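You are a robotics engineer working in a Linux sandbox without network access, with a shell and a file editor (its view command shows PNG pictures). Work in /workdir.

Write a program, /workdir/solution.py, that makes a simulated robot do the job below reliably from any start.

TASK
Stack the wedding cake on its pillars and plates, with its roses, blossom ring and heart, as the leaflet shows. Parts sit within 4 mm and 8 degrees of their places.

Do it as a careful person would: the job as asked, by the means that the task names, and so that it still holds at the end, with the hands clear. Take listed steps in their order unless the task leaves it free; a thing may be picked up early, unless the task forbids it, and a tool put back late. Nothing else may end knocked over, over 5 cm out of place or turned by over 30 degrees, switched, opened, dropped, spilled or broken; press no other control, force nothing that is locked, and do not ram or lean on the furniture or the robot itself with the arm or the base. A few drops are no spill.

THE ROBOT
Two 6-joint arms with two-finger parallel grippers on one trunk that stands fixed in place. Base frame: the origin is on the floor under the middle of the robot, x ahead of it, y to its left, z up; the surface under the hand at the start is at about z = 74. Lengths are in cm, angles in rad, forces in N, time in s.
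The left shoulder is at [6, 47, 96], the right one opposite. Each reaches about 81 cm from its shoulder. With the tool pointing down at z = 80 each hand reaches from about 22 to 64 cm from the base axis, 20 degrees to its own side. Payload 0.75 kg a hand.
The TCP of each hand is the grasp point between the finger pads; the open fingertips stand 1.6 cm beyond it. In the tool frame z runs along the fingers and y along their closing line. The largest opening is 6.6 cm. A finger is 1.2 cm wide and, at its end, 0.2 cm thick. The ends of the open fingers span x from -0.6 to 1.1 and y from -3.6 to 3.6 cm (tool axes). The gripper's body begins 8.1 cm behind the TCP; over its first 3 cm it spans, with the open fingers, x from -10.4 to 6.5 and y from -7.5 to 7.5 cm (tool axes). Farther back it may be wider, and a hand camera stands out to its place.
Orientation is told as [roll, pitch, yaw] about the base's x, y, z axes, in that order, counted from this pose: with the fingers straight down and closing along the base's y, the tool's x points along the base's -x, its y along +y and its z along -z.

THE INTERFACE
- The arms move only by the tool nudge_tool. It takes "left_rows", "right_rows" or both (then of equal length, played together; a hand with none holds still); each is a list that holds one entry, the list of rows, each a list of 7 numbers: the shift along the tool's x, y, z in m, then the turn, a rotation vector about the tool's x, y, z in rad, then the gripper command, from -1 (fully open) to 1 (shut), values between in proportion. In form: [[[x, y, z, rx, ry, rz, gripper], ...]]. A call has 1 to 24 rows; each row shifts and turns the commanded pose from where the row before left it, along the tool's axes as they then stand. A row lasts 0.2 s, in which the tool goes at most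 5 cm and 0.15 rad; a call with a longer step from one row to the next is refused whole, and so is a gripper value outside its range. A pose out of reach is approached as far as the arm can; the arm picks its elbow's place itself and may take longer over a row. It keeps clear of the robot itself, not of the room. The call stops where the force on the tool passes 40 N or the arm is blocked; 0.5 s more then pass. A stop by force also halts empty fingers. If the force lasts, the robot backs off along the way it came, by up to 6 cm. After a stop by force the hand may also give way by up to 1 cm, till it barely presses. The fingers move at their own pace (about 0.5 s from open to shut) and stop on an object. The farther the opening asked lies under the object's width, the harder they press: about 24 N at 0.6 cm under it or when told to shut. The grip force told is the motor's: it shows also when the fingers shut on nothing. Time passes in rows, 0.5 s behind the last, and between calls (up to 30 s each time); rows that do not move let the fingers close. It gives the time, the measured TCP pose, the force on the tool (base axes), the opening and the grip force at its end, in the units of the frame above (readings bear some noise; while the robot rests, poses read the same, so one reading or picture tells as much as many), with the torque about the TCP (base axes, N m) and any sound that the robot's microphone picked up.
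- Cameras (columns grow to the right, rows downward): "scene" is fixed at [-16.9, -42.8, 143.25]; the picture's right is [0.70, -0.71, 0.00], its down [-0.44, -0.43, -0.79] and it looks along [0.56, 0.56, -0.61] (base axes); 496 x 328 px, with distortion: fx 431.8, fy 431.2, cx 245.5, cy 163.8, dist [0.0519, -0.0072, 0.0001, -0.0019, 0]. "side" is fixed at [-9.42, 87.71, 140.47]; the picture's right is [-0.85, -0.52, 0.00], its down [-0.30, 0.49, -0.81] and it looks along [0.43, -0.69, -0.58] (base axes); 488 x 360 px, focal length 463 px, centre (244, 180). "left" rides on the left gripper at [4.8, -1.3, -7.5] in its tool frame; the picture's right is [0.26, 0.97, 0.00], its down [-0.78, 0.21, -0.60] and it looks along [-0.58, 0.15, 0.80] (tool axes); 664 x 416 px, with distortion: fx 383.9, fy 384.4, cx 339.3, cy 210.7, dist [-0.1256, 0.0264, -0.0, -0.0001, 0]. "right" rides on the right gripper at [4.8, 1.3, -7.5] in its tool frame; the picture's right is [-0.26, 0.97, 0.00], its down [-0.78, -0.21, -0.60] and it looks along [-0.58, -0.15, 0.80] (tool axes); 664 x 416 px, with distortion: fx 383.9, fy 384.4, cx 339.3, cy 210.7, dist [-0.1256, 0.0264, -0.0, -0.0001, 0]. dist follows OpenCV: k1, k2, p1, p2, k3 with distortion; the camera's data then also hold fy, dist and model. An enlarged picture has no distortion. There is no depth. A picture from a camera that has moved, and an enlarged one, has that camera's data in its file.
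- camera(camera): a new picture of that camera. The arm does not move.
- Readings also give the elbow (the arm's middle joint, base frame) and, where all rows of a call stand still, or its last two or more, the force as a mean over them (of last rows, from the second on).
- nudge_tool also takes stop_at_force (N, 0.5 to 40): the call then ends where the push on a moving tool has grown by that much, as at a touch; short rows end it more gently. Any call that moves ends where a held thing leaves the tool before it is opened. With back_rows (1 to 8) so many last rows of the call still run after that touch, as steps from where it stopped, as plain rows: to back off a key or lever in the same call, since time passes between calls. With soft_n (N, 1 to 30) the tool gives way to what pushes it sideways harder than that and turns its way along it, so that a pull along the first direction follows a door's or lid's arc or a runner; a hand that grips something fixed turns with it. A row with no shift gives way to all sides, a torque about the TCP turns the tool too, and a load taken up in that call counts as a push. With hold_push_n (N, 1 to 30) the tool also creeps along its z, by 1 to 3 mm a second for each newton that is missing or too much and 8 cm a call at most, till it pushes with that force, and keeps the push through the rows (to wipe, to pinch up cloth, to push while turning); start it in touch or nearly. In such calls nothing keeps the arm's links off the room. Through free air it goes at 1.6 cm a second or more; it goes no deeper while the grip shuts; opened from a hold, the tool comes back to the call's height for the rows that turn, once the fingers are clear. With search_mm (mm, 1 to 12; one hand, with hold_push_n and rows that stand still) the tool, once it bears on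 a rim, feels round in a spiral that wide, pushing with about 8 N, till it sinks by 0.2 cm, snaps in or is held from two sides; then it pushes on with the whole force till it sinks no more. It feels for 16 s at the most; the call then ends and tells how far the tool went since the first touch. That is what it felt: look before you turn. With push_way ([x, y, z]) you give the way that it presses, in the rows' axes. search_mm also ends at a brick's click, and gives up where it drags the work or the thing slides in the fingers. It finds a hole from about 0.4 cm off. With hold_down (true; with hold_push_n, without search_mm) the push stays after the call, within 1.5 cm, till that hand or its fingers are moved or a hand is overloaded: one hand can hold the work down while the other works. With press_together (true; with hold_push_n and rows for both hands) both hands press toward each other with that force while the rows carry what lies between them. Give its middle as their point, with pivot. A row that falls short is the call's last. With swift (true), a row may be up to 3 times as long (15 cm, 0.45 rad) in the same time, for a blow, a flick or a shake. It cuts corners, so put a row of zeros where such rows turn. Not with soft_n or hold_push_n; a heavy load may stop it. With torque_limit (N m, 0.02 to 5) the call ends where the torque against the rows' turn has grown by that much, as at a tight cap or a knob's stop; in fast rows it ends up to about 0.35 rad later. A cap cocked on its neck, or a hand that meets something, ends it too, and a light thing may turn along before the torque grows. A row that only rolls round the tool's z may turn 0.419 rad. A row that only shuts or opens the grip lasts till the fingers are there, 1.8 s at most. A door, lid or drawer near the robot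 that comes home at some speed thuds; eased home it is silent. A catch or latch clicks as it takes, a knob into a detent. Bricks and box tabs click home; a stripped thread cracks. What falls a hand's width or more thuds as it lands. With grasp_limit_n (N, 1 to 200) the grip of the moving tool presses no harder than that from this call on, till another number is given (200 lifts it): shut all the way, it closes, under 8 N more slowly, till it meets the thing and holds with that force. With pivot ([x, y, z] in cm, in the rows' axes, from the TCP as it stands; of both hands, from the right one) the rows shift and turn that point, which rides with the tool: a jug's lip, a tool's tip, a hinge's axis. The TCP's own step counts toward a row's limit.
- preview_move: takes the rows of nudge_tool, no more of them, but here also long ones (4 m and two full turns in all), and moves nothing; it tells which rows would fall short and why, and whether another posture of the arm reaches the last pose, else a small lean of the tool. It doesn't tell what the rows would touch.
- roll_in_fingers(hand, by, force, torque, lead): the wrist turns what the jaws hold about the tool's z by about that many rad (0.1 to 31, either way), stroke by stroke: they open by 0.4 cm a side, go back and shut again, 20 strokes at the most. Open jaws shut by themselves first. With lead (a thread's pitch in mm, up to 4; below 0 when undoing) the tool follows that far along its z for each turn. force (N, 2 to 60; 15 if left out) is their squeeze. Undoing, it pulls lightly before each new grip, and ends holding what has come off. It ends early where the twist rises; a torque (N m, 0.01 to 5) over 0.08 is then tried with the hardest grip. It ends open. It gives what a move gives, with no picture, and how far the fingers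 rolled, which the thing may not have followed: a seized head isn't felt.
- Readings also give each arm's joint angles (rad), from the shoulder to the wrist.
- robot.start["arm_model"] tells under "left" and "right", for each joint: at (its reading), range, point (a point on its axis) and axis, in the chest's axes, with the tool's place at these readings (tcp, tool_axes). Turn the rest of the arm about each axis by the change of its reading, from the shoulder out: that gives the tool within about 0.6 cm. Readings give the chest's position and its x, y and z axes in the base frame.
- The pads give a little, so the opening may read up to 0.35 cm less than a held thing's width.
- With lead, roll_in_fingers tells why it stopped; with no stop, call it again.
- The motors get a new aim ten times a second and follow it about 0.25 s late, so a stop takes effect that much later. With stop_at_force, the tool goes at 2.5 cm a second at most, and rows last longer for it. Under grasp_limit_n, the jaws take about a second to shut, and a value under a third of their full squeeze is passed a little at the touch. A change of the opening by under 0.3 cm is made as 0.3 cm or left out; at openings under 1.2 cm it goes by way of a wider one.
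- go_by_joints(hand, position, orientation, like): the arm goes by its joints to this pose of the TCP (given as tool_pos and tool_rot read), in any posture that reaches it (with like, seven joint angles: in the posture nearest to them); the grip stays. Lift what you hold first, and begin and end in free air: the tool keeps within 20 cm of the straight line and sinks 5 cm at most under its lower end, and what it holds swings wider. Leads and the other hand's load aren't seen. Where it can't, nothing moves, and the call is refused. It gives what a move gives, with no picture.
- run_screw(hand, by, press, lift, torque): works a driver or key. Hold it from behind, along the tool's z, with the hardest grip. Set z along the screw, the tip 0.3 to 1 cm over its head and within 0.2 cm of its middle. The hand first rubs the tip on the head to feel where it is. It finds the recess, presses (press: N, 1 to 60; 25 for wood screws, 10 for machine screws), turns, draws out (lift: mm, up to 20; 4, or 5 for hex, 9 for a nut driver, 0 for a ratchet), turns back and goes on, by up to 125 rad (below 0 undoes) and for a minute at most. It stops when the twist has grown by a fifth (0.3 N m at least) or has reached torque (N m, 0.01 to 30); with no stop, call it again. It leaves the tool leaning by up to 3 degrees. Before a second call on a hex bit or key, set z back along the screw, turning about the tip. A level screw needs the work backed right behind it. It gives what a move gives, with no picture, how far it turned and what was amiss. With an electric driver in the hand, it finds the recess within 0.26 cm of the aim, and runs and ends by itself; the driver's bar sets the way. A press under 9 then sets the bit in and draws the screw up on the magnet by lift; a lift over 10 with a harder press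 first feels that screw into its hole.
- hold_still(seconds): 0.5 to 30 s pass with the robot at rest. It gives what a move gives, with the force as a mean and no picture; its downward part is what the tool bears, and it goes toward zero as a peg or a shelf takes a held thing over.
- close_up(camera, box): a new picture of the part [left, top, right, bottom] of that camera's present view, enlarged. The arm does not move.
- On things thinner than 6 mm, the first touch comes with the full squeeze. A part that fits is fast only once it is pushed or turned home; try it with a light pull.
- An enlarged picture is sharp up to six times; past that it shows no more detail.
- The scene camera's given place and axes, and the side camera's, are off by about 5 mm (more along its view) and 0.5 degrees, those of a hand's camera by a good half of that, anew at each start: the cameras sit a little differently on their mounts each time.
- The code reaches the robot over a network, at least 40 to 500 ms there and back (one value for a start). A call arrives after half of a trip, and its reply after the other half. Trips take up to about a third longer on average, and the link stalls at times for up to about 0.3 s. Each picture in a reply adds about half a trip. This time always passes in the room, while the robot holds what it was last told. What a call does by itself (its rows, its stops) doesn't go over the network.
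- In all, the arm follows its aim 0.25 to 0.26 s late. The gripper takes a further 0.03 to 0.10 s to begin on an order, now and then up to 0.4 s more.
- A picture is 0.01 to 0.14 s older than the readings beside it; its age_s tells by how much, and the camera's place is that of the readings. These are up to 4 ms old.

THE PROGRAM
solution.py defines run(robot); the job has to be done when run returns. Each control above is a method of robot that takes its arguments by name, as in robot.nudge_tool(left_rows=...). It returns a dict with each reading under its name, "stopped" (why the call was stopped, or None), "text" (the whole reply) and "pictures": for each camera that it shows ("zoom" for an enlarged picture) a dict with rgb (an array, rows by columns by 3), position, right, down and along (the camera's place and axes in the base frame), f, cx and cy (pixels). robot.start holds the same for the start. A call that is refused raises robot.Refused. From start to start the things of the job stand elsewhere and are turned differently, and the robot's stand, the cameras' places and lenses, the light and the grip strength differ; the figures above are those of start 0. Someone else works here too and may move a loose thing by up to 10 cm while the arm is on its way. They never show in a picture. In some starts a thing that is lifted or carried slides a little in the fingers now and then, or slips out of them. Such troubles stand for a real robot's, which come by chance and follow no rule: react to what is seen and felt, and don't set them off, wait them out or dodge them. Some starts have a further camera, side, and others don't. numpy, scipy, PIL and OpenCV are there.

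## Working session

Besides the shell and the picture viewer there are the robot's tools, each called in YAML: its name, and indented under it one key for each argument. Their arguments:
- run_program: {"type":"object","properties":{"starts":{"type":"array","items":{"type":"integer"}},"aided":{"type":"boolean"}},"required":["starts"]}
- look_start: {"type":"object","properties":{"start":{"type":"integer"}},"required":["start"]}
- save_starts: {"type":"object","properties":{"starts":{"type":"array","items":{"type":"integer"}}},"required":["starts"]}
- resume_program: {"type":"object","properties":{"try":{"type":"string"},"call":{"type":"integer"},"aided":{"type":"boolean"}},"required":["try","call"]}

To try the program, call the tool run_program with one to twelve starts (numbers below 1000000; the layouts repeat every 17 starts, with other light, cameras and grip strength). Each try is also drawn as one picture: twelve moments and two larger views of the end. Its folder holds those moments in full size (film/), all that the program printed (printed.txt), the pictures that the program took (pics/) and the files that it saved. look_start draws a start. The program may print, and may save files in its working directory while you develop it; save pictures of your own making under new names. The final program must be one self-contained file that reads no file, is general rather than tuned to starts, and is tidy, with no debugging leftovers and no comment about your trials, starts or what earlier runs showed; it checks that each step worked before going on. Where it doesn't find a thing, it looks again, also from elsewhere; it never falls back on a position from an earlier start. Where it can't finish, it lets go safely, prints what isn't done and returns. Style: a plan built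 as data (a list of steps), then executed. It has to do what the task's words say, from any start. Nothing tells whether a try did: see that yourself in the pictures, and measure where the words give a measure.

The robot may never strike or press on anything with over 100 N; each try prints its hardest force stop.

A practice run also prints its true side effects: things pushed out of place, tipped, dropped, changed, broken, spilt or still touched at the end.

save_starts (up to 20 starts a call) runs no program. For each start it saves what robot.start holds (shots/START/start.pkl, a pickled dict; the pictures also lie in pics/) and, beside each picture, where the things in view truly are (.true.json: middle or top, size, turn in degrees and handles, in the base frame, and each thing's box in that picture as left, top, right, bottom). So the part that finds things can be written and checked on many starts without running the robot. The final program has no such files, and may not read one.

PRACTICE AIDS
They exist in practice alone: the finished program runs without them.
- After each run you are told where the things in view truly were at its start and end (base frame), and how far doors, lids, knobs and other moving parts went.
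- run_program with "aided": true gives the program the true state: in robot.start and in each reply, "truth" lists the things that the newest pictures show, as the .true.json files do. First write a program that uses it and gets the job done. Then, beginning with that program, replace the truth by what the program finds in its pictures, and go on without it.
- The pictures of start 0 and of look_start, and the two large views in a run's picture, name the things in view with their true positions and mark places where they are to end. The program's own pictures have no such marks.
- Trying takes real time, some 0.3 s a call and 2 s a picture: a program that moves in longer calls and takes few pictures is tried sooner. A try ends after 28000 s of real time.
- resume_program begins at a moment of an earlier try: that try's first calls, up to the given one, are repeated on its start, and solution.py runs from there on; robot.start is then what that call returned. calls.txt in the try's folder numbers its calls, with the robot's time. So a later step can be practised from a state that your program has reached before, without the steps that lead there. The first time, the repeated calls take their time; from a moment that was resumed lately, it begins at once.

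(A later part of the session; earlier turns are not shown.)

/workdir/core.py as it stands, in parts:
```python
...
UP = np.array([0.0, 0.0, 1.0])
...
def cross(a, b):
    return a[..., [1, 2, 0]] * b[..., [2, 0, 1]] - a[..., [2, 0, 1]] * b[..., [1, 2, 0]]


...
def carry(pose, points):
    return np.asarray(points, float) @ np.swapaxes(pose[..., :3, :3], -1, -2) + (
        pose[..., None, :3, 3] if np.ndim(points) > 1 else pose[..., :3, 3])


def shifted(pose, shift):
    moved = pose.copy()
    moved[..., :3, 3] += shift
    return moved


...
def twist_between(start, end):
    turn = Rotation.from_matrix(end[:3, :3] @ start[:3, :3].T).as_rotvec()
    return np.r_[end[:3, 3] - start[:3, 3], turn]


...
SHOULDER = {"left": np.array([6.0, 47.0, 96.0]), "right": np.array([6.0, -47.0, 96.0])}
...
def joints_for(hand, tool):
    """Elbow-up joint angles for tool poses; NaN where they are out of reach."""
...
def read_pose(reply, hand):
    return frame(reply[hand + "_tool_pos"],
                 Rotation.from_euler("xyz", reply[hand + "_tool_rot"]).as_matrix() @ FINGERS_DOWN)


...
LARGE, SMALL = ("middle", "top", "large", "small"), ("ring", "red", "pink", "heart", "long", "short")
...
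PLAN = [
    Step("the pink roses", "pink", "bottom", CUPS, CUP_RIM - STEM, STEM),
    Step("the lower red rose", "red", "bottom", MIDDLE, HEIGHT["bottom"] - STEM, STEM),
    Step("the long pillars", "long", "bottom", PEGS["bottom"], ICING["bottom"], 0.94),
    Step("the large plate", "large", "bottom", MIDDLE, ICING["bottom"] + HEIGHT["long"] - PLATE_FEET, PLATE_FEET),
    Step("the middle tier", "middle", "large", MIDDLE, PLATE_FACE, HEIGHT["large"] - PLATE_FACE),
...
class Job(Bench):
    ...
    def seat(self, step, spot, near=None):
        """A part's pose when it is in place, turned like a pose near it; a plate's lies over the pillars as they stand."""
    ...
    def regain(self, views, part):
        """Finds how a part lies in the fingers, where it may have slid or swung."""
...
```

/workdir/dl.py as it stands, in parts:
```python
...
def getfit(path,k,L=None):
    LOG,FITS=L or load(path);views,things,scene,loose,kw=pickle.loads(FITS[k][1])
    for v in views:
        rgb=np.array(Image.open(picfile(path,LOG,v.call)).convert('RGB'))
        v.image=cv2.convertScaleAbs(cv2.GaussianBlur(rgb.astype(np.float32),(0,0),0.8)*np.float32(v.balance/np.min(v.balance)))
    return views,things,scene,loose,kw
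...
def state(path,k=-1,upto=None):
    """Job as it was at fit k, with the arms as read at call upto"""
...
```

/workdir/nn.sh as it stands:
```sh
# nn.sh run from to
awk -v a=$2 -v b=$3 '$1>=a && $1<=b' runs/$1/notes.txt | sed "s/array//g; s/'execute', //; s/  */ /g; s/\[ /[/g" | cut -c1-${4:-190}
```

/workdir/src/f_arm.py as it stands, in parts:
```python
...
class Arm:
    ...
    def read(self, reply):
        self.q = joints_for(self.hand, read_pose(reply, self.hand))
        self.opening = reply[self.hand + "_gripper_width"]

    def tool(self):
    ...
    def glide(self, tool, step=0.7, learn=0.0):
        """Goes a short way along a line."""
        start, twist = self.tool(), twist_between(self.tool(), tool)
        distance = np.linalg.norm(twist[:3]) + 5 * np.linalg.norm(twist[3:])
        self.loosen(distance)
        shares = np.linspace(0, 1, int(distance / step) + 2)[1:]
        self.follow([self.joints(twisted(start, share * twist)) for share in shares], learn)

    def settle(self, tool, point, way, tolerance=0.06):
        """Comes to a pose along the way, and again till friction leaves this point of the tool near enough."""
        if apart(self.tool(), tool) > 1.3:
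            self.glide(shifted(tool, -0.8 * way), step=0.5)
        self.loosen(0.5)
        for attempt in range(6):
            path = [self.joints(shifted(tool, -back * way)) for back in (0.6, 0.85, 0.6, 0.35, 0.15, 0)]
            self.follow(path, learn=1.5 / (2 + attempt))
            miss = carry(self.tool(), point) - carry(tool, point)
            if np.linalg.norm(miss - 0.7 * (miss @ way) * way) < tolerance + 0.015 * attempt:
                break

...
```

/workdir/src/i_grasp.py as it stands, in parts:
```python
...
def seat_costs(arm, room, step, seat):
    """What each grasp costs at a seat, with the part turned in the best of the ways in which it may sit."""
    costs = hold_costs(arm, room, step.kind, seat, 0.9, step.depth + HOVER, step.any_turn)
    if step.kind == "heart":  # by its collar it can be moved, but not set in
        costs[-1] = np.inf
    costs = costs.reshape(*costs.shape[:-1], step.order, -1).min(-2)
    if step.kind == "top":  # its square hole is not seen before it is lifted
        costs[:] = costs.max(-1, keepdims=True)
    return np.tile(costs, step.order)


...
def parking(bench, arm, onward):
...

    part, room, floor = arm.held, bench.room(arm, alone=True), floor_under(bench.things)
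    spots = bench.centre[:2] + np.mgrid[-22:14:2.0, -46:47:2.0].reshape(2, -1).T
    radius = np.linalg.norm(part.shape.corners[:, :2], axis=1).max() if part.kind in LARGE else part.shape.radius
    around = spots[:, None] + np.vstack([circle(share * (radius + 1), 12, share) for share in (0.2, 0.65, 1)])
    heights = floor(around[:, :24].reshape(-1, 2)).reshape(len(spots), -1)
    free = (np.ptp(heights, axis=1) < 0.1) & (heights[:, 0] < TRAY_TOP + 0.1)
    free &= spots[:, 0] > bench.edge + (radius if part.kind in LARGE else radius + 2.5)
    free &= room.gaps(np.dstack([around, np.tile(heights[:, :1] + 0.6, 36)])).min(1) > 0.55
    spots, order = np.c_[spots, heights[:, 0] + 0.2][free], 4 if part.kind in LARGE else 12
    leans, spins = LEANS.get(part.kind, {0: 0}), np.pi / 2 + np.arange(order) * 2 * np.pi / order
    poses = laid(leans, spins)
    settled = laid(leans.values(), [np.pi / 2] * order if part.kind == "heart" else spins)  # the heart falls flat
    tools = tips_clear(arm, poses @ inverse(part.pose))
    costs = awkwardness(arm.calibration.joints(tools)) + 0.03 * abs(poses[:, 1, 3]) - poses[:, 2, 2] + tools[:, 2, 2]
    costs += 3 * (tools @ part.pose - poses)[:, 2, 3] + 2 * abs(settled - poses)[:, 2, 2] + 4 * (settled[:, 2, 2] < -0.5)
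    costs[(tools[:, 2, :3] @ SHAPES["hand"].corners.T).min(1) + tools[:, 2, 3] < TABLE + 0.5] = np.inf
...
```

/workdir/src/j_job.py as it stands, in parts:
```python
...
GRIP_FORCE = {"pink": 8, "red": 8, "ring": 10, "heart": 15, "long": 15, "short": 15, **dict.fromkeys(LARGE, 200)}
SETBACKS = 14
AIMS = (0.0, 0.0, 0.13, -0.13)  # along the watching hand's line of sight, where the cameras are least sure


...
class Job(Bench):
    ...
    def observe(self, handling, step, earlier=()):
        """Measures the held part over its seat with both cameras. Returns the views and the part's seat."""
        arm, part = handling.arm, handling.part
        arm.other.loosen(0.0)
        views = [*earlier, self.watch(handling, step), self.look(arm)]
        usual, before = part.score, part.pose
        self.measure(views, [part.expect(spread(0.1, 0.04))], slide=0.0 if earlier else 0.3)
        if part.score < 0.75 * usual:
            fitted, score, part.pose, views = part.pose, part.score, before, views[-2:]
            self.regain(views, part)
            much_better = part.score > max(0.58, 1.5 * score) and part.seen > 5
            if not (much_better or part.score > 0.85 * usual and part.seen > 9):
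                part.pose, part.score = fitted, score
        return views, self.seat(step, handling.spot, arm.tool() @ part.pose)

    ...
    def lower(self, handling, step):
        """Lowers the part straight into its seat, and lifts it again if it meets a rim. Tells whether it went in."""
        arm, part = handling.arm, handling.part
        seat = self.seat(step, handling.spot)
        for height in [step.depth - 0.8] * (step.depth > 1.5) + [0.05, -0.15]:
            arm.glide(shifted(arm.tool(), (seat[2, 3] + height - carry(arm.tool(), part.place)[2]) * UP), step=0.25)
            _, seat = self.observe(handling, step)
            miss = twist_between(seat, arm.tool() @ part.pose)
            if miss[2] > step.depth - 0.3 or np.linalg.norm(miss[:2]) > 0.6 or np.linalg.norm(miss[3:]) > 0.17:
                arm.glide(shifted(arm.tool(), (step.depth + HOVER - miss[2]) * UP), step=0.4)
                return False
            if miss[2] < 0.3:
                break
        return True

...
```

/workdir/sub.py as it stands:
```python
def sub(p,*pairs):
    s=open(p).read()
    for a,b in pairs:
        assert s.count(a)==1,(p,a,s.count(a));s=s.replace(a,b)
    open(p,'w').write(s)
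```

```bash
cd /workdir && sed -n 1,347p src/d_vision.py
```

```text
# ---------------------------------------------------------------- pictures and model fitting

def ramp(value, zero, one):
    return np.clip((value - zero) / (one - zero), 0, 1)


def hue_and_tint(colours):
    """Hue in degrees (red 0, blue 90) and its strength, with the camera's tone curve undone."""
    light = np.log((colours + np.float32(14)) / (np.float32(272) - colours))
    redness, blueness = light[..., 0] - light[..., 1], light[..., 2] - light[..., 1]
    return np.degrees(np.arctan2(blueness, redness)), np.hypot(redness, blueness)


def paint_match(colours, paints):
    """How well each row of colours suits that row's paint, from 0 to 1."""
    hue, tint = hue_and_tint(colours)
    middle, width, least, most = PAINT_RANGES[paints].T.reshape(4, -1, *[1] * (hue.ndim - 1))
    return ramp(abs(hue - middle), width + 10, width) * ramp(tint, least / 2 - 0.01, least) * ramp(tint, 2 * most, most)


def edge_scale(brightness):
    """The step in brightness that counts as full contrast."""
    return (brightness + 25) * (300 - brightness) / 210


def spread(shift, turn):
    """The information matrix of a pose known to within these shifts and turns."""
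    return np.diag(np.r_[np.broadcast_to(shift, 3), np.broadcast_to(turn, 3)] ** -2.0)


class Thing:
    """A body and what is believed about its pose; a held one's pose is in the holder's tool frame."""

    def __init__(self, kind, pose, holder=None):
        self.kind, self.shape, self.pose, self.holder = kind, SHAPES[kind], pose, holder
        self.expect(spread(0.1, 0.02))
        self.score = self.seen = self.merit = 0.0
        self.seat = self.origin = None
        self.covariance = np.eye(6)

    def expect(self, info, pose=None):
        self.mean, self.info = self.pose if pose is None else pose, info
        return self

    def error(self):
        return twist_between(self.mean, self.pose)

    def update(self, step):
        self.pose = twisted(self.pose, step)

    @property
    def place(self):
        return self.pose[:3, 3]

    @property
    def middle(self):
        return carry(self.pose, self.shape.centre)


class Slack:
    """The small error of an arm's calibration in one posture."""

    def __init__(self, shift=0.12, turn=0.003, mean=np.zeros(6)):
        self.mean, self.twist, self.info = mean, mean, spread(shift, turn)

    def error(self):
        return self.twist - self.mean

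    def update(self, step):
        self.twist = self.twist + step


@dataclass
class Posture:
    """An arm's state while a picture was taken."""
    calibration: Calibration
    q: np.ndarray
    opening: float
    slack: Slack

    def tool(self):
        return twisted(self.calibration.tool(self.q), self.slack.twist)


@dataclass
class Outline:
    """Points on the visible edges of a thing in one picture."""
    points: np.ndarray
    pixels: np.ndarray
    normals: np.ndarray
    scale: np.ndarray
    paints: np.ndarray
    weights: np.ndarray


def fingers_of(hand, opening):
    return [Thing("finger+", frame([0, opening / 2, 0]), hand), Thing("finger-", frame([0, -opening / 2, 0]), hand)]


def sample(image, pixels):
    pixels = pixels.astype(np.float32)
    flat = pixels.reshape(len(pixels), -1, 2)
    values = cv2.remap(image, flat, None, cv2.INTER_LINEAR, borderMode=cv2.BORDER_REPLICATE)
    return np.float32(values).reshape(pixels.shape[:-1] + image.shape[2:])


class View:
    """An undistorted picture of a hand's camera."""

    def __init__(self, hand, picture, postures, balance):
        self.hand, self.postures, self.balance = hand, postures, balance
        soft = cv2.GaussianBlur(picture["rgb"].astype(np.float32), (0, 0), 0.8)
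        self.image = cv2.convertScaleAbs(soft * np.float32(balance / np.min(balance)))
        self.focal, self.centre = picture["f"], np.array([picture["cx"], picture["cy"]]) - 0.5
        self.size = np.array(self.image.shape[1::-1])
        self.grippers = [finger for name, posture in postures.items() for finger in fingers_of(name, posture.opening)]
        self.grippers.append(Thing("hand", frame(), OTHER[hand]))
        self.refresh()

    def refresh(self):
        self.tools = {hand: posture.tool() for hand, posture in self.postures.items()}
        self.camera = self.tools[self.hand] @ self.postures[self.hand].calibration.mount()
        self.eye = self.camera[:3, 3]

    def pose_of(self, thing):
        return self.tools[thing.holder] @ thing.pose if thing.holder else thing.pose

    def project(self, points):
        local = (points - self.eye) @ self.camera[:3, :3]
        return local[..., :2] / local[..., 2:].clip(0.5) * self.focal + self.centre, local[..., 2]

    def rays(self, pixels):
        flat = (np.asarray(pixels, float) - self.centre) / self.focal
        return unit(np.concatenate([flat, np.ones_like(flat[..., :1])], -1) @ self.camera[:3, :3].T)

    def inside(self, pixels, depth, border=3):
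        return (depth > 2) & (pixels > border).all(-1) & (pixels < self.size - 1 - border).all(-1)

    def hidden(self, points, scene, subject=None):
        hidden = np.zeros(len(points), bool)
        bodies = [*self.grippers, *scene]
        poses = np.array([self.pose_of(body) for body in bodies])
        towards = np.array([carry(pose, body.shape.centre) for pose, body in zip(poses, bodies)]) - self.eye
        along = unit(points - self.eye) @ towards.T
        radii = np.array([body.shape.radius for body in bodies]) + 0.1
        for index in np.flatnonzero(((towards ** 2).sum(1) - along.clip(0) ** 2 < radii ** 2).any(0)):
            body, back, rest = bodies[index], inverse(poses[index]), np.flatnonzero(~hidden)
            margin = 0.08 if index < len(self.grippers) and body is not subject else -0.025
            hidden[rest] = body.shape.hides(carry(back, self.eye), carry(back, points[rest]), margin)
        return hidden

    def open_pixels(self, shrink):
        """A mask, smaller than the picture, of where it looks down on the table past the grippers."""
        width, rows = self.size // 6
        pixels = (np.dstack(np.meshgrid(np.arange(width), np.arange(rows))) + 0.5) * self.size / [width, rows] - 0.5
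        rays = self.rays(pixels.reshape(-1, 2))
        free = (rays[:, 2] < -0.3) & ~self.hidden(self.eye + 25 * rays, [Thing("stand", frame())])
        return cv2.resize(cv2.erode(np.float32(free).reshape(rows, width), np.ones((2, 2))), tuple(self.size // shrink))

    def blot(self, layer, pose, solid, shrink):
        """Sets a layer, smaller than the picture, to zero where this solid shows."""
        corners, depth = self.project(carry(pose, solid.rings.reshape(-1, 3)))
        if depth.max() > 2:
            hull = cv2.convexHull(np.int32(np.round(corners / shrink)))
            cv2.fillConvexPoly(layer, hull, 0)
            cv2.polylines(layer, [hull], True, 0, 2)

    def outline(self, thing, scene=()):
        pose, edges = self.pose_of(thing), thing.shape.edges
        gaze = carry(inverse(pose), self.eye) - edges[:, :3]
        one, two = (gaze * edges[:, 6:9]).sum(1) > 0, (gaze * edges[:, 9:12]).sum(1) > 0
        edges = edges[(one != two) | (one & (edges[:, 12] > 0))]
        points = carry(pose, edges[:, :3])
        pixels, depth = self.project(points)
        keep = self.inside(pixels, depth)
        for tier in scene if thing.kind == "ring" else ():
            if tier.kind == "top":  # the ring's bore cannot be told from a socket that stands in it
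                apart_from = tier.shape.distance(carry(inverse(self.pose_of(tier)), points), 1.0) > 0.9
                keep &= apart_from | (edges[:, 13] != PAINTS.index("dark"))
        keep = np.flatnonzero(keep)
        if len(keep):
            known = any(thing is body for body in [*self.grippers, *scene])
            keep = keep[~self.hidden(points[keep], scene if known else [*scene, thing], thing)]
        edges, points, pixels, scale = edges[keep], points[keep], pixels[keep], self.focal / depth[keep]
        along = (self.project(points + 0.01 * edges[:, 3:6] @ pose[:3, :3].T)[0] - pixels) / 0.01
        outward = self.project(points + 0.01 * (edges[:, 6:9] + edges[:, 9:12]) @ pose[:3, :3].T)[0] - pixels
        normals = unit(along[:, ::-1] * [1, -1])
        normals *= np.where((normals * outward).sum(1) < 0, -1, 1)[:, None]
        weights = edges[:, 14] * (np.linalg.norm(along, axis=1) / scale).clip(0, 1)
        return Outline(points, pixels, normals, scale, edges[:, 13].astype(int), weights)

    def seek(self, line, reach, shift=0.0):
        """For each outline point: how far out the likeliest edge lies, in pixels, and how clear it is."""
        reach = np.maximum(reach * line.scale, 2.2)
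        half = int(min(reach.max(), 40)) + 5
        steps = np.arange(-half, half + 1)
        across = line.normals[:, None, None] * steps[:, None, None]
        beside = (line.normals[:, ::-1] * [1, -1])[:, None, None] * np.array([-1.0, 0, 1])[:, None]
        strip = sample(self.image, (line.pixels + shift)[:, None, None] + across + beside)
        profile = strip.mean(2)
        rise = np.zeros(profile.shape[:2])
        rise[:, 1:-1] = np.linalg.norm(profile[:, 2:] - profile[:, :-2], axis=-1)
        drift = np.linalg.norm(strip[:, :, 2] - strip[:, :, 0], axis=-1)
        contrast = rise / edge_scale(ndimage.uniform_filter1d(profile.mean(-1), 5, axis=1))
        clear = contrast ** 2 / (contrast ** 2 + 0.05 ** 2) * rise ** 2 / (rise ** 2 + 2 * drift ** 2 + 1e-6)
        clear *= 0.15 + 0.85 * paint_match(np.roll(profile, 2, 1), line.paints)
        peak = (rise > np.roll(rise, 1, 1)) & (rise >= np.roll(rise, -1, 1)) & (abs(steps) <= reach[:, None] + 1)
        merit = peak * clear * contrast ** 0.3 * np.exp(-(steps / reach[:, None]) ** 2)
        rows, best = np.arange(len(reach)), merit.argmax(1).clip(1, 2 * half - 1)
        before, at, after = (rise[rows, best + k] for k in (-1, 0, 1))
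        fine = (0.5 * (before - after) / np.minimum(before - 2 * at + after, -1e-6)).clip(-0.5, 0.5)
        offset = steps[best] + fine + (line.normals * shift).sum(1)
        return offset, clear[rows, best] * peak[rows, best]

    def slide(self, line, reach):
        """The shift in pixels, within the reach in cm, that best lays an outline on the picture's edges."""
        scale = np.median(line.scale)
        shrink = max(1.0, scale / 22)
        span = int(np.ceil(reach * scale / shrink))
        spots = line.pixels / shrink
        corner = np.floor(spots.min(0)) - span - 4
        width, height = (np.ceil(spots.max(0)) + span + 5 - corner).astype(int)
        soft = cv2.GaussianBlur(self.image, (0, 0), 0.4 * shrink) if shrink > 1.3 else self.image
        patch = sample(soft, (np.dstack(np.meshgrid(np.arange(width), np.arange(height))) + corner) * shrink)
        edges = edge_maps(patch)
        paints = {paint: 0.15 + 0.85 * paint_match(patch[None], np.array([paint]))[0] for paint in set(line.paints)}
        bins = np.round(np.arctan2(line.normals[:, 1], line.normals[:, 0]) / np.pi * 8).astype(int) % 8
        first = np.round(spots - corner).astype(int) - span
        inner = np.round(spots - corner - 2 * line.normals).astype(int) - span
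        size = 2 * span + 1
        total = np.zeros((size, size), np.float32)
        for (x, y), (u, v), slot, paint, weight in zip(first, inner, bins, line.paints, line.weights):
            total += weight * edges[slot][y:y + size, x:x + size] * paints[paint][v:v + size, u:u + size]
        shifts = np.dstack(np.meshgrid(np.arange(size), np.arange(size))) - span
        total *= 1 - 0.15 * (shifts ** 2).sum(-1) / span ** 2
        return shifts.reshape(-1, 2)[total.argmax()] * shrink


def edge_maps(image):
    """How clear an edge there is at each pixel, for eight directions."""
    level = edge_scale(cv2.blur(image.mean(-1), (5, 5)))
    gx, gy = (cv2.Sobel(image, cv2.CV_32F, *order, scale=0.25) / level[..., None] for order in ((1, 0), (0, 1)))
    xx, xy, yy = (gx * gx).sum(-1), (gx * gy).sum(-1), (gy * gy).sum(-1)
    maps = []
    for angle in np.arange(8) * np.pi / 8:
        c, s = np.float32(np.cos(angle)), np.float32(np.sin(angle))
        power = (c * c * xx + 2 * c * s * xy + s * s * yy).clip(0)
        maps.append(power / (power + 0.08 ** 2) * (power / (xx + yy + 1e-9)) ** 3)
    return maps


def fit(views, things, scene=(), loose=(), reach=(0.3, 0.2, 0.12, 0.08), slide=0.0, steady=False, calibrate=False):
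    """Moves the loose things, and the views unless they are steady, till the things' edges match the pictures.

    Sets each thing's score (the share of its visible outline that was found) and covariance.
    """
    postures = [view.postures[hand] for view in views for hand in HANDS
                if hand == view.hand or any(thing.holder == hand for thing in things)]
    blocks = list(loose) + ([] if steady else [posture.slack for posture in postures])
    blocks = list(dict.fromkeys(blocks + [posture.calibration for posture in postures if calibrate]))
    ends = np.cumsum([0] + [len(item.info) for item in blocks])
    columns = {item: np.arange(ends[k], ends[k + 1]) for k, item in enumerate(blocks)}
    prior = np.zeros((ends[-1], ends[-1]))
    for item in blocks:
        prior[np.ix_(columns[item], columns[item])] = item.info
    scene = list(dict.fromkeys([*scene, *things]))
    for stage, distance in enumerate(reach):
        terms = []
        for view in views:
            fingers = [part for part in view.grippers if calibrate and part.holder == view.hand]
            for thing in [*things, *fingers]:
                line = view.outline(thing, scene)
                if len(line.weights) < 4:
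                    continue
                sliding = slide and stage == 0 and line.weights.sum() > 1.5
                offset, clear = view.seek(line, distance, view.slide(line, slide) if sliding else 0.0)
                terms.append((thing, line, offset, clear, *derivatives(view, thing, line, columns)))
        bias = np.concatenate([item.error() for item in blocks]) if blocks else np.zeros(0)
        step = np.zeros(ends[-1])
        for tolerance in (slide + distance if stage == 0 else distance) * np.array([1.0, 0.6, 0.4, 0.3]):
            normal, pull = prior.copy(), -prior @ bias
            for thing, line, offset, clear, index, slope in terms:
                miss = (offset - slope @ step[index]) / np.maximum(tolerance * line.scale, 0.7)
                weight = line.weights * clear / (1 + miss ** 2) ** 2 / 0.4 / (0.4 ** 2 + (0.012 * line.scale) ** 2)
                normal[np.ix_(index, index)] += slope.T @ (slope * weight[:, None])
                pull[index] += slope.T @ (weight * offset)
            step = np.linalg.solve(normal, pull)
        for item in blocks:
            item.update(step[columns[item]])
        for view in views if not steady else ():
            view.refresh()
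    covariance = np.linalg.inv(normal)
    for thing in things:
        found = thing.seen = 0.0
        for subject, line, offset, clear, index, slope in terms:
            if subject is thing:
                miss = (offset - slope @ step[index]) / np.maximum(0.05 * line.scale, 1.1)
                found += (line.weights * clear * np.exp(-0.5 * miss ** 2)).sum()
                thing.seen += line.weights.sum()
        thing.score = found / (thing.seen + 0.5)
        if thing in columns:
            thing.covariance = covariance[np.ix_(columns[thing], columns[thing])]


def derivatives(view, thing, line, columns):
    """Which unknowns move an outline across itself in the picture, and by how many pixels each."""
    flat = (line.pixels - view.centre) / view.focal
    push = (np.c_[line.normals, -(line.normals * flat).sum(1)] * line.scale[:, None]) @ view.camera[:3, :3].T
    parts = {}

    def lever(origin):
        return np.c_[push, cross(line.points - origin, push)]

    def add(item, slope):
        if item in columns:
            parts[item] = parts.get(item, 0) + slope

    own = lever(view.pose_of(thing)[:3, 3])
    add(thing, own @ np.kron(np.eye(2), view.tools[thing.holder][:3, :3]) if thing.holder else own)
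    for hand, sign in [(view.hand, -1)] + ([(thing.holder, 1)] if thing.holder else []):
        posture, slope = view.postures[hand], sign * lever(view.tools[hand][:3, 3])
        add(posture.slack, slope)
        if posture.calibration in columns:
            joints, seat = posture.calibration.sensitivity(posture.q)
            add(posture.calibration, slope @ (joints + seat if sign < 0 else joints))
    if not parts:
        return np.zeros(0, int), np.zeros((len(push), 0))
    return np.concatenate([columns[item] for item in parts]), np.hstack(list(parts.values()))


def fit_from(guesses, views, thing, scene, info, **options):
    """Fits a thing from each of these poses and keeps the best result, an earlier one if they are nearly alike."""
    results = []
    for guess in guesses:
        thing.pose = guess
        fit(views, [thing], scene, [thing.expect(info)], steady=True, **options)
        results.append((thing.score * (1 if results else 1.04), thing.score, thing.pose))
    _, thing.score, thing.pose = max(results, key=lambda result: result[0])


def colour_share(views, thing, scene):
    """How much of a thing's visible outline has the thing's paint just inside it."""
    lines = [(view, view.outline(thing, scene)) for view in views]
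    matches = [paint_match(sample(view.image, line.pixels - 0.28 * line.scale[:, None] * line.normals), line.paints)
               for view, line in lines if len(line.paints)]
    return np.concatenate(matches).mean() if matches else 0.0
```

```bash
cd /workdir && python - <<'E'
import glob,numpy as np,collections
np.set_printoptions(precision=2,suppress=True,linewidth=200)
D=collections.defaultdict(list)
for p in sorted(glob.glob('runs/02[6-9]_*/notes.txt')+glob.glob('runs/03[1-9]_*/notes.txt')):
    N=[l.split() for l in open(p) if 'fit#' not in l and len(l.split())>1];last=None
    for i,w in enumerate(N):
        if w[1]=='PICK': kind=w[2]
        if w[1]=='observe' and N[i-1][1]=='settle':
            D[kind].append(float(w[2])/last)
            if kind in('middle','top','large','small') and D[kind][-1]<0.92: print(p,w[0],kind,last,w[2])
        if w[1] in('observe','regain'): last=max(float(w[2]),0.01)
for k,v in D.items(): print(k,len(v),np.percentile(v,[0,2,10,50,90]))
E
cat > t96.py <<'E'
from dl import *
path='runs/032_start1065';J=state(path,80,480);views,things,scene,loose,kw=getfit(path,80)
J.things=scene;J.cake=scene[0]
for t in scene:
    if t.seat: t.seat=([s for s in PLAN if s.name==t.seat[0]][0],t.seat[1])
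p=things[-1];b=p.pose
J.regain(views[-2:],p);print(p.score,p.seen,twist_between(b,p.pose)*[10,10,10,57,57,57])
E
python t96.py
```

```text
runs/032_start1065/notes.txt 481 middle 0.67 0.57
pink 239 [0.92 0.94 0.97 1.   1.05]
red 124 [0.89 0.91 0.94 0.98 1.02]
long 255 [0.88 0.94 0.97 1.   1.03]
large 68 [0.92 0.97 1.   1.   1.05]
middle 68 [0.85 0.97 0.99 1.01 1.12]
short 237 [0.83 0.95 0.97 1.   1.03]
small 72 [0.94 0.96 0.99 1.03 1.06]
top 85 [0.96 0.96 0.98 1.01 1.04]
ring 67 [0.79 0.94 0.97 1.01 1.11]
heart 59 [0.87 0.88 0.91 0.96 1.  ]
0.6850221434910051 26.748314283461397 [  0.34  -0.03   0.14  -3.57   0.32 -13.26]
```

```bash
cd /workdir && cp -r src /tmp/src_032 && cat > /tmp/e.py <<'E'
from sub import sub
sub('src/f_arm.py',
('''        self.q = joints_for(self.hand, read_pose(reply, self.hand))
        self.opening = reply[self.hand + "_gripper_width"]
''','''        """Takes the posture, the opening, and how hard the shoulder pushes the tool down, its friction included."""
        tool = read_pose(reply, self.hand)
        self.q, self.opening = joints_for(self.hand, tool), reply[self.hand + "_gripper_width"]
        lever = tool[:3, 3] - SHOULDER[self.hand]
        moment = np.cross(lever, reply[self.hand + "_force"]) + 100 * np.array(reply[self.hand + "_ft_torque"])
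        self.push = moment @ np.cross(lever, UP) / (lever[:2] @ lever[:2])
'''),
('''    def settle(self, tool''','''    def sink(self, depth, most):
        """Goes straight down in short moves. Stops where it pushes harder than this, and tells whether it did."""
        start = self.tool()
        for drop in [*np.arange(0.95 if self.push < most - 1 else 0.35, depth - 0.1, 0.35), depth]:
            self.glide(shifted(start, -drop * UP), step=0.25)
            if self.push > most:
                return True
        return False

    def settle(self, tool'''))
E
sed -n 1,40p sub.py; cat mk.sh; cat t90.py
```

```text
def sub(p,*pairs):
    s=open(p).read()
    for a,b in pairs:
        assert s.count(a)==1,(p,a,s.count(a));s=s.replace(a,b)
    open(p,'w').write(s)
cat src/*.py > core.py
cat core.py "$@" > solution.py
from dl import *
import core
J=state('runs/032_start1071',120,663);step=PLAN[8]
print([(t.kind,t.place) for t in J.things if not t.seat])
for a in J.arms.values(): a.opening=6.6
seat=J.seat(step,0);print(seat)
for a in J.arms.values():
    room=J.room(a,alone=True)
    c=hold_costs(a,room,'top',seat,0.9,step.depth+HOVER)
    print(a.hand,np.isfinite(c).sum(-1)[0].T,'after sym',np.isfinite(seat_costs(a,room,step,seat)).sum(-1)[0].T)
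h,w=J.choose(step);print(h.arm.hand,h.spot)
a=h.arm;p=h.part;p.origin=p.pose;p.pose=inverse(h.grasp);p.holder=a.hand;a.held=p;a.opening=h.width
orig=core.first_fit
def ff(costs,test,batch=24,most=720):
    order=np.argsort(costs)[:np.isfinite(costs).sum()]
    ex=np.concatenate([test(order[s:s+200]) for s in range(0,min(len(order),4000),200)])
    print(' n finite',len(order),'of',len(costs),'feasible',np.isfinite(ex).sum(),'onward',(ex<3).sum())
    return orig(costs,test,batch,most)
core.first_fit=ff
t=parking(J,a,onward_test(J,step,J.free_seats(step).values()));print((t@p.pose)[:3,3],J.edge,J.centre)
```

```bash
cd /workdir && cat > /tmp/e.py <<'E'
from sub import sub
sub('src/f_arm.py',
('''        self.q = joints_for(self.hand, read_pose(reply, self.hand))
        self.opening = reply[self.hand + "_gripper_width"]
''','''        """Takes the posture, the opening, and how hard the shoulder pushes the tool down, its friction included."""
        tool = read_pose(reply, self.hand)
        self.q, self.opening = joints_for(self.hand, tool), reply[self.hand + "_gripper_width"]
        lever = tool[:3, 3] - SHOULDER[self.hand]
        moment = np.cross(lever, reply[self.hand + "_force"]) + 100 * np.array(reply[self.hand + "_ft_torque"])
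        self.push = moment @ np.cross(lever, UP) / (lever[:2] @ lever[:2])
'''),
('''    def settle(self, tool''','''    def sink(self, depth, clear, most):
        """Goes straight down, by short moves past the clear part of the way. Tells whether too hard a push ended it."""
        start = self.tool()
        for drop in [*np.arange(clear + 0.4, depth - 0.1, 0.35), depth]:
            self.glide(shifted(start, -drop * UP), step=0.25)
            if self.push > most:
                return True
        return False

    def settle(self, tool'''))
sub('src/j_job.py',
('''SETBACKS = 14
''','''SETBACKS = 14
FIRM_PUSH = 8.0  # as it reads; about 5 N of it are friction
'''),
('''        if part.score < 0.75 * usual:''','''        if part.score < (0.92 if earlier and part.kind in LARGE else 0.75) * usual:'''),
('''and lifts it again if it meets a rim. Tells''','''and lifts it again if it catches. Tells'''),
('''        seat = self.seat(step, handling.spot)
        for height in [step.depth - 0.8] * (step.depth > 1.5) + [0.05, -0.15]:
            arm.glide(shifted(arm.tool(), (seat[2, 3] + height - carry(arm.tool(), part.place)[2]) * UP), step=0.25)
''','''        seat, most = self.seat(step, handling.spot), max(FIRM_PUSH, arm.push + 2.5)
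        for height in [step.depth - 0.8] * (step.depth > 1.5) + [0.05, -0.15]:
            above = carry(arm.tool(), part.place)[2] - seat[2, 3]
            bears = arm.sink(above - height, max(above - step.depth, 0), most)
'''),
('''            if miss[2] > step.depth - 0.3 or np.linalg.norm(miss[:2]) > 0.6 or np.linalg.norm(miss[3:]) > 0.17:
''','''            caught = miss[2] > (0.45 if bears else step.depth - 0.3)
            if caught or np.linalg.norm(miss[:2]) > 0.6 or np.linalg.norm(miss[3:]) > 0.17:
'''),
('''            if miss[2] < 0.3:
''','''            if bears or miss[2] < 0.3:
'''))
sub('src/i_grasp.py',
('''        costs[:] = costs.max(-1, keepdims=True)
''','''        feasible = np.isfinite(costs).mean(-1, keepdims=True)
        costs[:] = np.where(feasible > 0.4, costs.clip(None, 12 - 8 * feasible).max(-1, keepdims=True), np.inf)
'''))
E
PYTHONPATH=$PYTHONPATH:. python /tmp/e.py && sh mk.sh dev_job.py && time python t90.py
```

```text
[('bottom', array([37.  , 14.75, 74.02])), ('left tray', array([37.39, 42.65, 73.91])), ('right tray', array([ 38.17, -11.64,  74.05])), ('leaflet', array([53.24,  7.32, 73.97])), ('ring', array([28.57, 37.75, 74.78])), ('heart', array([30.11, -6.41, 75.02])), ('top', array([ 25.71, -30.48,  73.99]))]
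[[ 1.   -0.06  0.   37.17]
 [ 0.06  1.    0.   14.58]
 [ 0.    0.    1.   96.42]
 [ 0.    0.    0.    1.  ]]
left [[23 22 16 15 13 13 14 12  0  0  0  0]
 [ 0 21 15 15 13 13 14 13  0  0  0  0]] after sym [[24 24 24 24 24 24 24 24  0  0  0  0]
 [ 0 24 24 24 24 24 24 24  0  0  0  0]]
right [[0 0 0 0 5 5 6 6 0 0 0 0]
 [0 0 0 0 4 6 6 6 0 0 0 0]] after sym [[ 0  0  0  0 24 24 24 24  0  0  0  0]
 [ 0  0  0  0 24 24 24 24  0  0  0  0]]
right 0
 n finite 432 of 2928 feasible 372 onward 372
[ 41.78 -30.48  74.2 ] 18 [37.78 15.51 73.98]
real	0m2.141s
user	0m2.420s
sys	0m0.347s
```

```bash
cd /workdir && cat > /tmp/e.py <<'E'
from sub import sub
sub('src/i_grasp.py',
('''np.tile(heights[:, :1] + 0.6, 36)''','''np.tile(heights[:, :1] + 0.8, 36)'''))
E
PYTHONPATH=$PYTHONPATH:. python /tmp/e.py && sh mk.sh dev_job.py && time python t90.py | tail -3; cat t82.py; cat t88.py; sh nn.sh 032_start1070 0 3000 | grep -v 'fit#\|glide\|settle' | sed -n '/PICK large/,$p' | head -30 | cut -c1-200
```

```text
right 0
 n finite 1416 of 3840 feasible 1192 onward 1192
[ 43.79 -12.48  75.  ] 18 [37.78 15.51 73.98]
from dl import *
import glob
P={}
for path in sorted(glob.glob('runs/02[4678]_start*')): P[int(path.split('start')[1])%17]=path
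def trial(s,x,y,only=None):
    path=P[s];R=Replay2(path);J=Job(R);things,cal=pickle.load(open(path+'/survey.pkl','rb'))
    J.things=things;J.cake=things[0];J.unknown=[];J.edge=18.1
    c=J.centre;d=np.r_[x-c[0],y-c[1],0]
    for t in things: t.pose=shifted(t.pose,d)
    if only is not None: J.cake.pose=shifted(J.cake.pose,[*only,0])
    for h,a in J.arms.items(): a.calibration,a.balance=cal[h];a.q=REST;a.opening=6.6
    o=[]
    for step in PLAN:
        for _ in J.free_spots(step):
            try:
                h,way=J.choose(step)
                if h.spot is None: o.append('RELAY '+step.kind+str(h.part.place))
                else:
                    a,p=h.arm,h.part;tool=p.pose@h.grasp;q0=a.calibration.joints(tool@frame([0,0,-STAND_OFF]));a.opening=min(h.width+1.6,6.6)
                    if find_route(a,J.room(a),REST,q0) is None: o.append('NOROUTE0 '+step.kind)
                    p.pose=inverse(h.grasp);p.holder=a.hand;a.held=p;a.opening=h.width;a.q=a.calibration.joints(shifted(tool,3*UP))
                    for n in range(5):
                        hv=J.hover_pose(h,way);q=a.calibration.joints(hv);v=J.vantages(a,way,J.seat(way,h.spot,hv@p.pose))
                        if v: break
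                        a.shunned.append(shifted(hv,-(way.depth+HOVER)*UP));o.append('shun '+step.kind)
                    if find_route(a,J.room(a),a.q,q) is None: o.append('NOROUTE1 '+step.kind)
                    if len(v)<2: o.append('onev '+step.kind)
            except Trouble as e:
                o.append('FAIL '+step.kind+' '+str(e)[:40]+str([t.place for t in J.things if t.kind==step.kind and not t.seat][:1]))
                h=None
            for a in J.arms.values(): a.q=REST;a.opening=6.6;a.held=None
            p=h.part if h else next((t for t in J.things if t.kind==step.kind and t.holder),None) or next(t for t in J.things if t.kind==step.kind and not t.seat)
            spot=h.spot if h and h.spot is not None else J.free_spots(step)[0]
            p.holder=None;p.pose=J.seat(step,spot);p.seat=step,spot
    print(s,(x,y),J.cake.place[:2],o,flush=True)
if __name__=='__main__':
  if sys.argv[1]=='list':
    for s in sorted(P):
        things,cal=pickle.load(open(P[s]+'/survey.pkl','rb'));print(s,things[0].place[:2],np.mean([t.place for t in things if t.kind in TRAYS],0)[:2],end=' | ')
  else:
    G=[(x,y) for x in (33,38,43,48) for y in (-5,0,10,20,25)]
    for k,(x,y) in enumerate(G):
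        if k%2==int(sys.argv[1]):
            for s in ((k*3)%17,(k*3+7)%17): trial(s,x+1.5,y)
import sys,os,json,cv2,numpy as np
from PIL import Image
path=sys.argv[1];C=[l.split() for l in open(path+'/calls.txt')];cu=[int(c[0]) for c in C if c[3]=='close_up']
F=sorted((f for f in os.listdir(path+'/pics') if f.endswith('_zoom.png')),key=lambda f:int(f.split('_')[0]));ims=[]
S=[int(a) for a in sys.argv[2:]]
if not S: S=[k for k,n in zip(cu,cu[1:]) if k>480 and n-k>10]; S=sorted(S+[cu[cu.index(k)+1] for k in S])
for k,f in zip(cu,F):
    if k in S:
        j=json.load(open(path+'/pics/'+f[:-4]+'.json'));print(k,np.round(j['position'],1),np.round(j['along'],2))
        ims.append(cv2.putText(cv2.resize(np.array(Image.open(path+'/pics/'+f).convert('RGB')),(365,228),interpolation=cv2.INTER_AREA),str(k),(4,18),0,0.6,(255,0,0),2))
ims=ims[:20]
while len(ims)%4: ims.append(ims[0]*0)
Image.fromarray(np.vstack([np.hstack(ims[k:k+4]) for k in range(0,len(ims),4)])).save('view/a.png')
372 PICK large right [33.37 -21.9 74.81] lean 0 tilt 42 spot 0 gap 1.6
381 shut 1.3
385 STOP stopped in row 15 (right hand): the held thing left the tool; the commanded pose is now the measured one None
386 TROUBLE a part (large) is not where it should be [33.26 -5.48 90.97] held ['advance', 'place', 'bring', 'travel', 'follow', 'send']
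421 EVERYWHERE
493 ON CAKE
507 AFAR
592 FOUND [('short', ([41.18, -5.94, 74.78]), 1), ('short', ([41.14, -11.25, 74.8 ]), 0)] missing ['large', 'heart']
592 TROUBLE a part for the large plate was not found ['advance', 'choose']
594 EVERYWHERE
668 ON CAKE
681 AFAR
783 FOUND [('short', ([41.19, -6.1 , 74.81]), 1), ('short', ([41.14, -11.31, 74.8 ]), 1)] missing ['large', 'heart']
783 TROUBLE a part for the large plate was not found ['advance', 'choose']
785 EVERYWHERE
877 ON CAKE
890 AFAR
976 FOUND [('short', ([41.16, -11.4 , 74.85]), 0), ('short', ([41.21, -6.17, 74.85]), 0)] missing ['large', 'heart']
976 TROUBLE a part for the large plate was not found ['advance', 'choose']
980 EVERYWHERE
1063 ON CAKE
1076 AFAR
1172 FOUND [('short', ([41.17, -5.97, 74.79]), 1), ('short', ([41.13, -11.23, 74.81]), 1)] missing ['large', 'heart']
1172 TROUBLE a part for the large plate was not found ['advance', 'choose']
1175 EVERYWHERE
1256 ON CAKE
1269 AFAR
1375 FOUND [('short', ([41.18, -5.94, 74.81]), 1), ('short', ([41.13, -11.24, 74.83]), 1)] missing ['large', 'heart']
1375 TROUBLE a part for the large plate was not found ['advance', 'choose']
1377 EVERYWHERE
real	0m3.225s
user	0m3.746s
sys	0m0.334s
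```

```bash
cd /workdir && sh nn.sh 032_start1070 386 790 90 | grep 'fit#' | cut -c1-80; sh nn.sh 032_start1066 0 3000 | grep -v 'glide\|settle' | sed -n '/PICK heart/,$p' | head -40 | cut -c1-150; sh nn.sh 032_start1066 0 3000 | grep 'TROUBLE\|FOUND' | head -12
```

```text
406 fit#66 7 bot 0.43/203 lef 0.25/15 rig 0.45/106 sma 0.63/17 top 0.39/22 rin 0
467 fit#67 18 bot 0.48/304 lon 0.61/56 moved [-0.18 0.14 -1.17 -0.02 -0.24 -1.27
467 fit#68 18 bot 0.47/305 lef 0.50/258 rig 0.55/252 moved [-0.13 -0.85 -0.02 0.
507 fit#69 6 bot 0.32/181 lon 0.70/111 moved [0.04 -0.57 -0.17 -0.23 -0.18 0.27]
507 fit#70 6 bot 0.37/124 lar 0.16/139 moved [0.55 0.22 -0.84 0.31 -0.12 1. ] sl
532 fit#71 10 bot 0.51/112 lef 0.61/56 rig 0.30/20 sma 0.74/12 mid 0.66/120 top 
580 fit#72 10 bot 0.58/87 lef 0.29/5 rig 0.46/141 mid 0.49/29 top 0.55/107 sho 0
641 fit#73 18 bot 0.51/294 lon 0.64/14 moved [0. -0.33 -0.44 -0.06 0.13 0.23] sl
641 fit#74 18 bot 0.50/295 lef 0.50/271 rig 0.59/236 moved [-0.37 -1.31 0.01 0.0
681 fit#75 6 bot 0.33/183 lon 0.71/118 moved [-0.21 -0.56 -0.15 -0.11 -0.05 0.29
681 fit#76 6 bot 0.37/124 lar 0.18/140 moved [-0.4 2.14 -0.44 1.01 0.58 0.01] sl
707 fit#77 10 bot 0.52/92 lef 0.60/54 rig 0.30/20 sma 0.68/16 top 0.61/30 mid 0.
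769 fit#78 10 bot 0.58/80 lef 0.30/5 rig 0.48/120 top 0.56/93 mid 0.51/29 sho 0.
704 PICK heart right [24.64 -1.83 76.35] lean 98 tilt 90 spot None gap 1.6
707 fit#134 1 hea 0.61/16 moved [0.99 2.99 0.13 0.26 -0.1 -0.16] slack [-0.06 -0.17 -0.75 -0.02 0.01 0. ]
713 shut 1.27
714 SET DOWN
722 TROUBLE a part (heart) is not where it should be [33.69 -3.72 76.58] ['advance', 'set_down']
741 fit#135 7 bot 0.45/144 lef 0.35/20 rig 0.80/138 mid 0.31/5 lar 0.45/7 moved [-0.01 0.05 -0. 0. -0. -0.06] slack [1.57 -2.88 0.55 -0.04 0.04 0.03]
775 EVERYWHERE
819 fit#136 18 bot 0.43/378 mid 0.61/13 lar 0.62/17 moved [-0.01 0.05 -0. 0. -0. -0.06] slack [0.44 -1.02 -1.62 0.08 0.21 -0.22]
819 fit#137 18 bot 0.43/379 mid 0.48/14 lar 0.61/17 lef 0.69/210 rig 0.71/250 moved [-0.74 -0.55 -0.04 0.06 -0.03 -0.15] slack [2.85 -1.14 -0.35 -0.05
862 ON CAKE
876 fit#138 6 bot 0.30/59 top 0.60/74 sma 0.62/32 mid 0.37/23 lar 0.70/26 moved [0.52 0.8 -0.1 0.07 0.25 -0.04] slack [-0.93 2.24 -1.21 -0.14 0.01 0.1
876 AFAR
899 fit#139 10 bot 0.49/38 lef 0.65/87 rig 0.35/3 moved [-0.74 -0.55 -0.04 0.06 -0.03 -0.15] slack [1.49 -0.77 -0.37 -0.07 -0.14 -0. ]
957 fit#140 10 bot 0.58/111 mid 0.79/7 lar 0.63/7 lef 0.38/29 rig 0.62/112 moved [-0.74 -0.55 -0.04 0.06 -0.03 -0.15] slack [-0.1 0.15 -0.19 -0.01 -0.
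991 FOUND [('left tray', ([30.51, 46.61, 73.96]), 0), ('right tray', ([32.96, -6.92, 73.99]), 0)] missing ['heart']
991 TROUBLE a part for the heart was not found ['advance', 'choose']
993 EVERYWHERE
1037 fit#141 18 bot 0.46/321 mid 0.63/22 lar 0.61/25 moved [0.52 0.8 -0.1 0.07 0.25 -0.04] slack [0.51 0.23 -1.52 0.13 0.08 0.09]
1037 fit#142 18 bot 0.45/322 mid 0.57/22 lar 0.59/25 lef 0.60/240 rig 0.73/238 moved [1.45 -0.16 -0.05 0.04 0.06 0.02] slack [0.38 0.78 -0.37 -0.16 0.
1071 ON CAKE
1086 fit#143 6 bot 0.29/82 top 0.57/77 sma 0.60/35 mid 0.29/25 lar 0.70/34 moved [0.76 0.63 0.01 -0.01 0.17 0.11] slack [-0.92 1.82 -0.81 -0.13 -0.01 
1086 AFAR
1110 fit#144 10 bot 0.50/38 lef 0.64/87 rig 0.37/4 moved [1.45 -0.16 -0.05 0.04 0.06 0.02] slack [0.89 -0.54 -0.16 -0.04 -0.07 0.06]
1167 fit#145 10 bot 0.61/104 lef 0.17/13 rig 0.65/123 moved [1.45 -0.16 -0.05 0.04 0.06 0.02] slack [0.69 -0.57 0.19 0.04 -0.02 0.05]
1206 FOUND [('left tray', ([30.46, 46.65, 73.98]), 0), ('right tray', ([32.98, -6.87, 73.99]), 0)] missing ['heart']
1206 TROUBLE a part for the heart was not found ['advance', 'choose']
1208 EVERYWHERE
1254 fit#146 18 bot 0.44/345 mid 0.51/12 lar 0.60/19 moved [0.76 0.63 0.01 -0.01 0.17 0.11] slack [0.8 -0.19 -0.92 0.12 0.11 -0.02]
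1254 fit#147 18 bot 0.44/346 mid 0.41/13 lar 0.59/19 lef 0.68/241 rig 0.74/251 moved [0.75 -0.17 -0.04 0.09 0.06 -0.09] slack [0.43 0.38 -0.03 -0.16 0
1292 ON CAKE
1309 fit#148 6 bot 0.28/64 top 0.57/76 sma 0.58/34 mid 0.31/21 lar 0.68/27 moved [0.71 0.47 0.03 -0.1 0.17 -0.04] slack [0.2 0.83 -1.27 0.12 0.17 0.1 
1309 AFAR
1333 fit#149 10 bot 0.49/39 lef 0.65/87 rig 0.30/3 moved [0.75 -0.17 -0.04 0.09 0.06 -0.09] slack [1.25 -0.76 -0.25 -0.07 -0.11 0.02]
1383 fit#150 10 bot 0.61/98 lef 0.16/11 rig 0.65/119 moved [0.75 -0.17 -0.04 0.09 0.06 -0.09] slack [0.44 -1.13 0.54 0.05 -0.04 0.11]
1417 FOUND [('left tray', ([30.49, 46.6 , 73.95]), 0), ('right tray', ([33.01, -6.88, 73.99]), 0)] missing ['heart']
1417 TROUBLE a part for the heart was not found ['advance', 'choose']
1419 EVERYWHERE
1465 fit#151 18 bot 0.45/322 mid 0.53/13 lar 0.61/21 moved [0.71 0.47 0.03 -0.1 0.17 -0.04] slack [0.67 -0.03 -0.89 0.16 0.22 -0.01]
1465 fit#152 18 bot 0.45/323 mid 0.43/13 lar 0.56/21 lef 0.70/244 rig 0.75/242 moved [0.2 -0.43 -0.03 0.1 0.02 -0.19] slack [0.53 0.47 -0.01 -0.11 0.2
1498 ON CAKE
352 TROUBLE a part (large) is not where it should be [28.69 -6.04 92.32] held ['advance', 'place', 'bring', 'travel', 'follow', 'send']
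372 FOUND [('large', ([27.53, -8.82, 75.05]), 3), ('heart', ([24.64, -1.83, 76.35]), 97)] missing []
722 TROUBLE a part (heart) is not where it should be [33.69 -3.72 76.58] ['advance', 'set_down']
991 FOUND [('left tray', ([30.51, 46.61, 73.96]), 0), ('right tray', ([32.96, -6.92, 73.99]), 0)] missing ['heart']
991 TROUBLE a part for the heart was not found ['advance', 'choose']
1206 FOUND [('left tray', ([30.46, 46.65, 73.98]), 0), ('right tray', ([32.98, -6.87, 73.99]), 0)] missing ['heart']
1206 TROUBLE a part for the heart was not found ['advance', 'choose']
1417 FOUND [('left tray', ([30.49, 46.6 , 73.95]), 0), ('right tray', ([33.01, -6.88, 73.99]), 0)] missing ['heart']
1417 TROUBLE a part for the heart was not found ['advance', 'choose']
1623 FOUND [('left tray', ([30.5 , 46.68, 73.96]), 0), ('right tray', ([32.99, -6.89, 73.99]), 0)] missing ['heart']
1623 TROUBLE a part for the heart was not found ['advance', 'choose']
1814 FOUND [('left tray', ([30.46, 46.67, 73.98]), 0), ('right tray', ([32.99, -6.89, 73.99]), 0)] missing ['heart']
```

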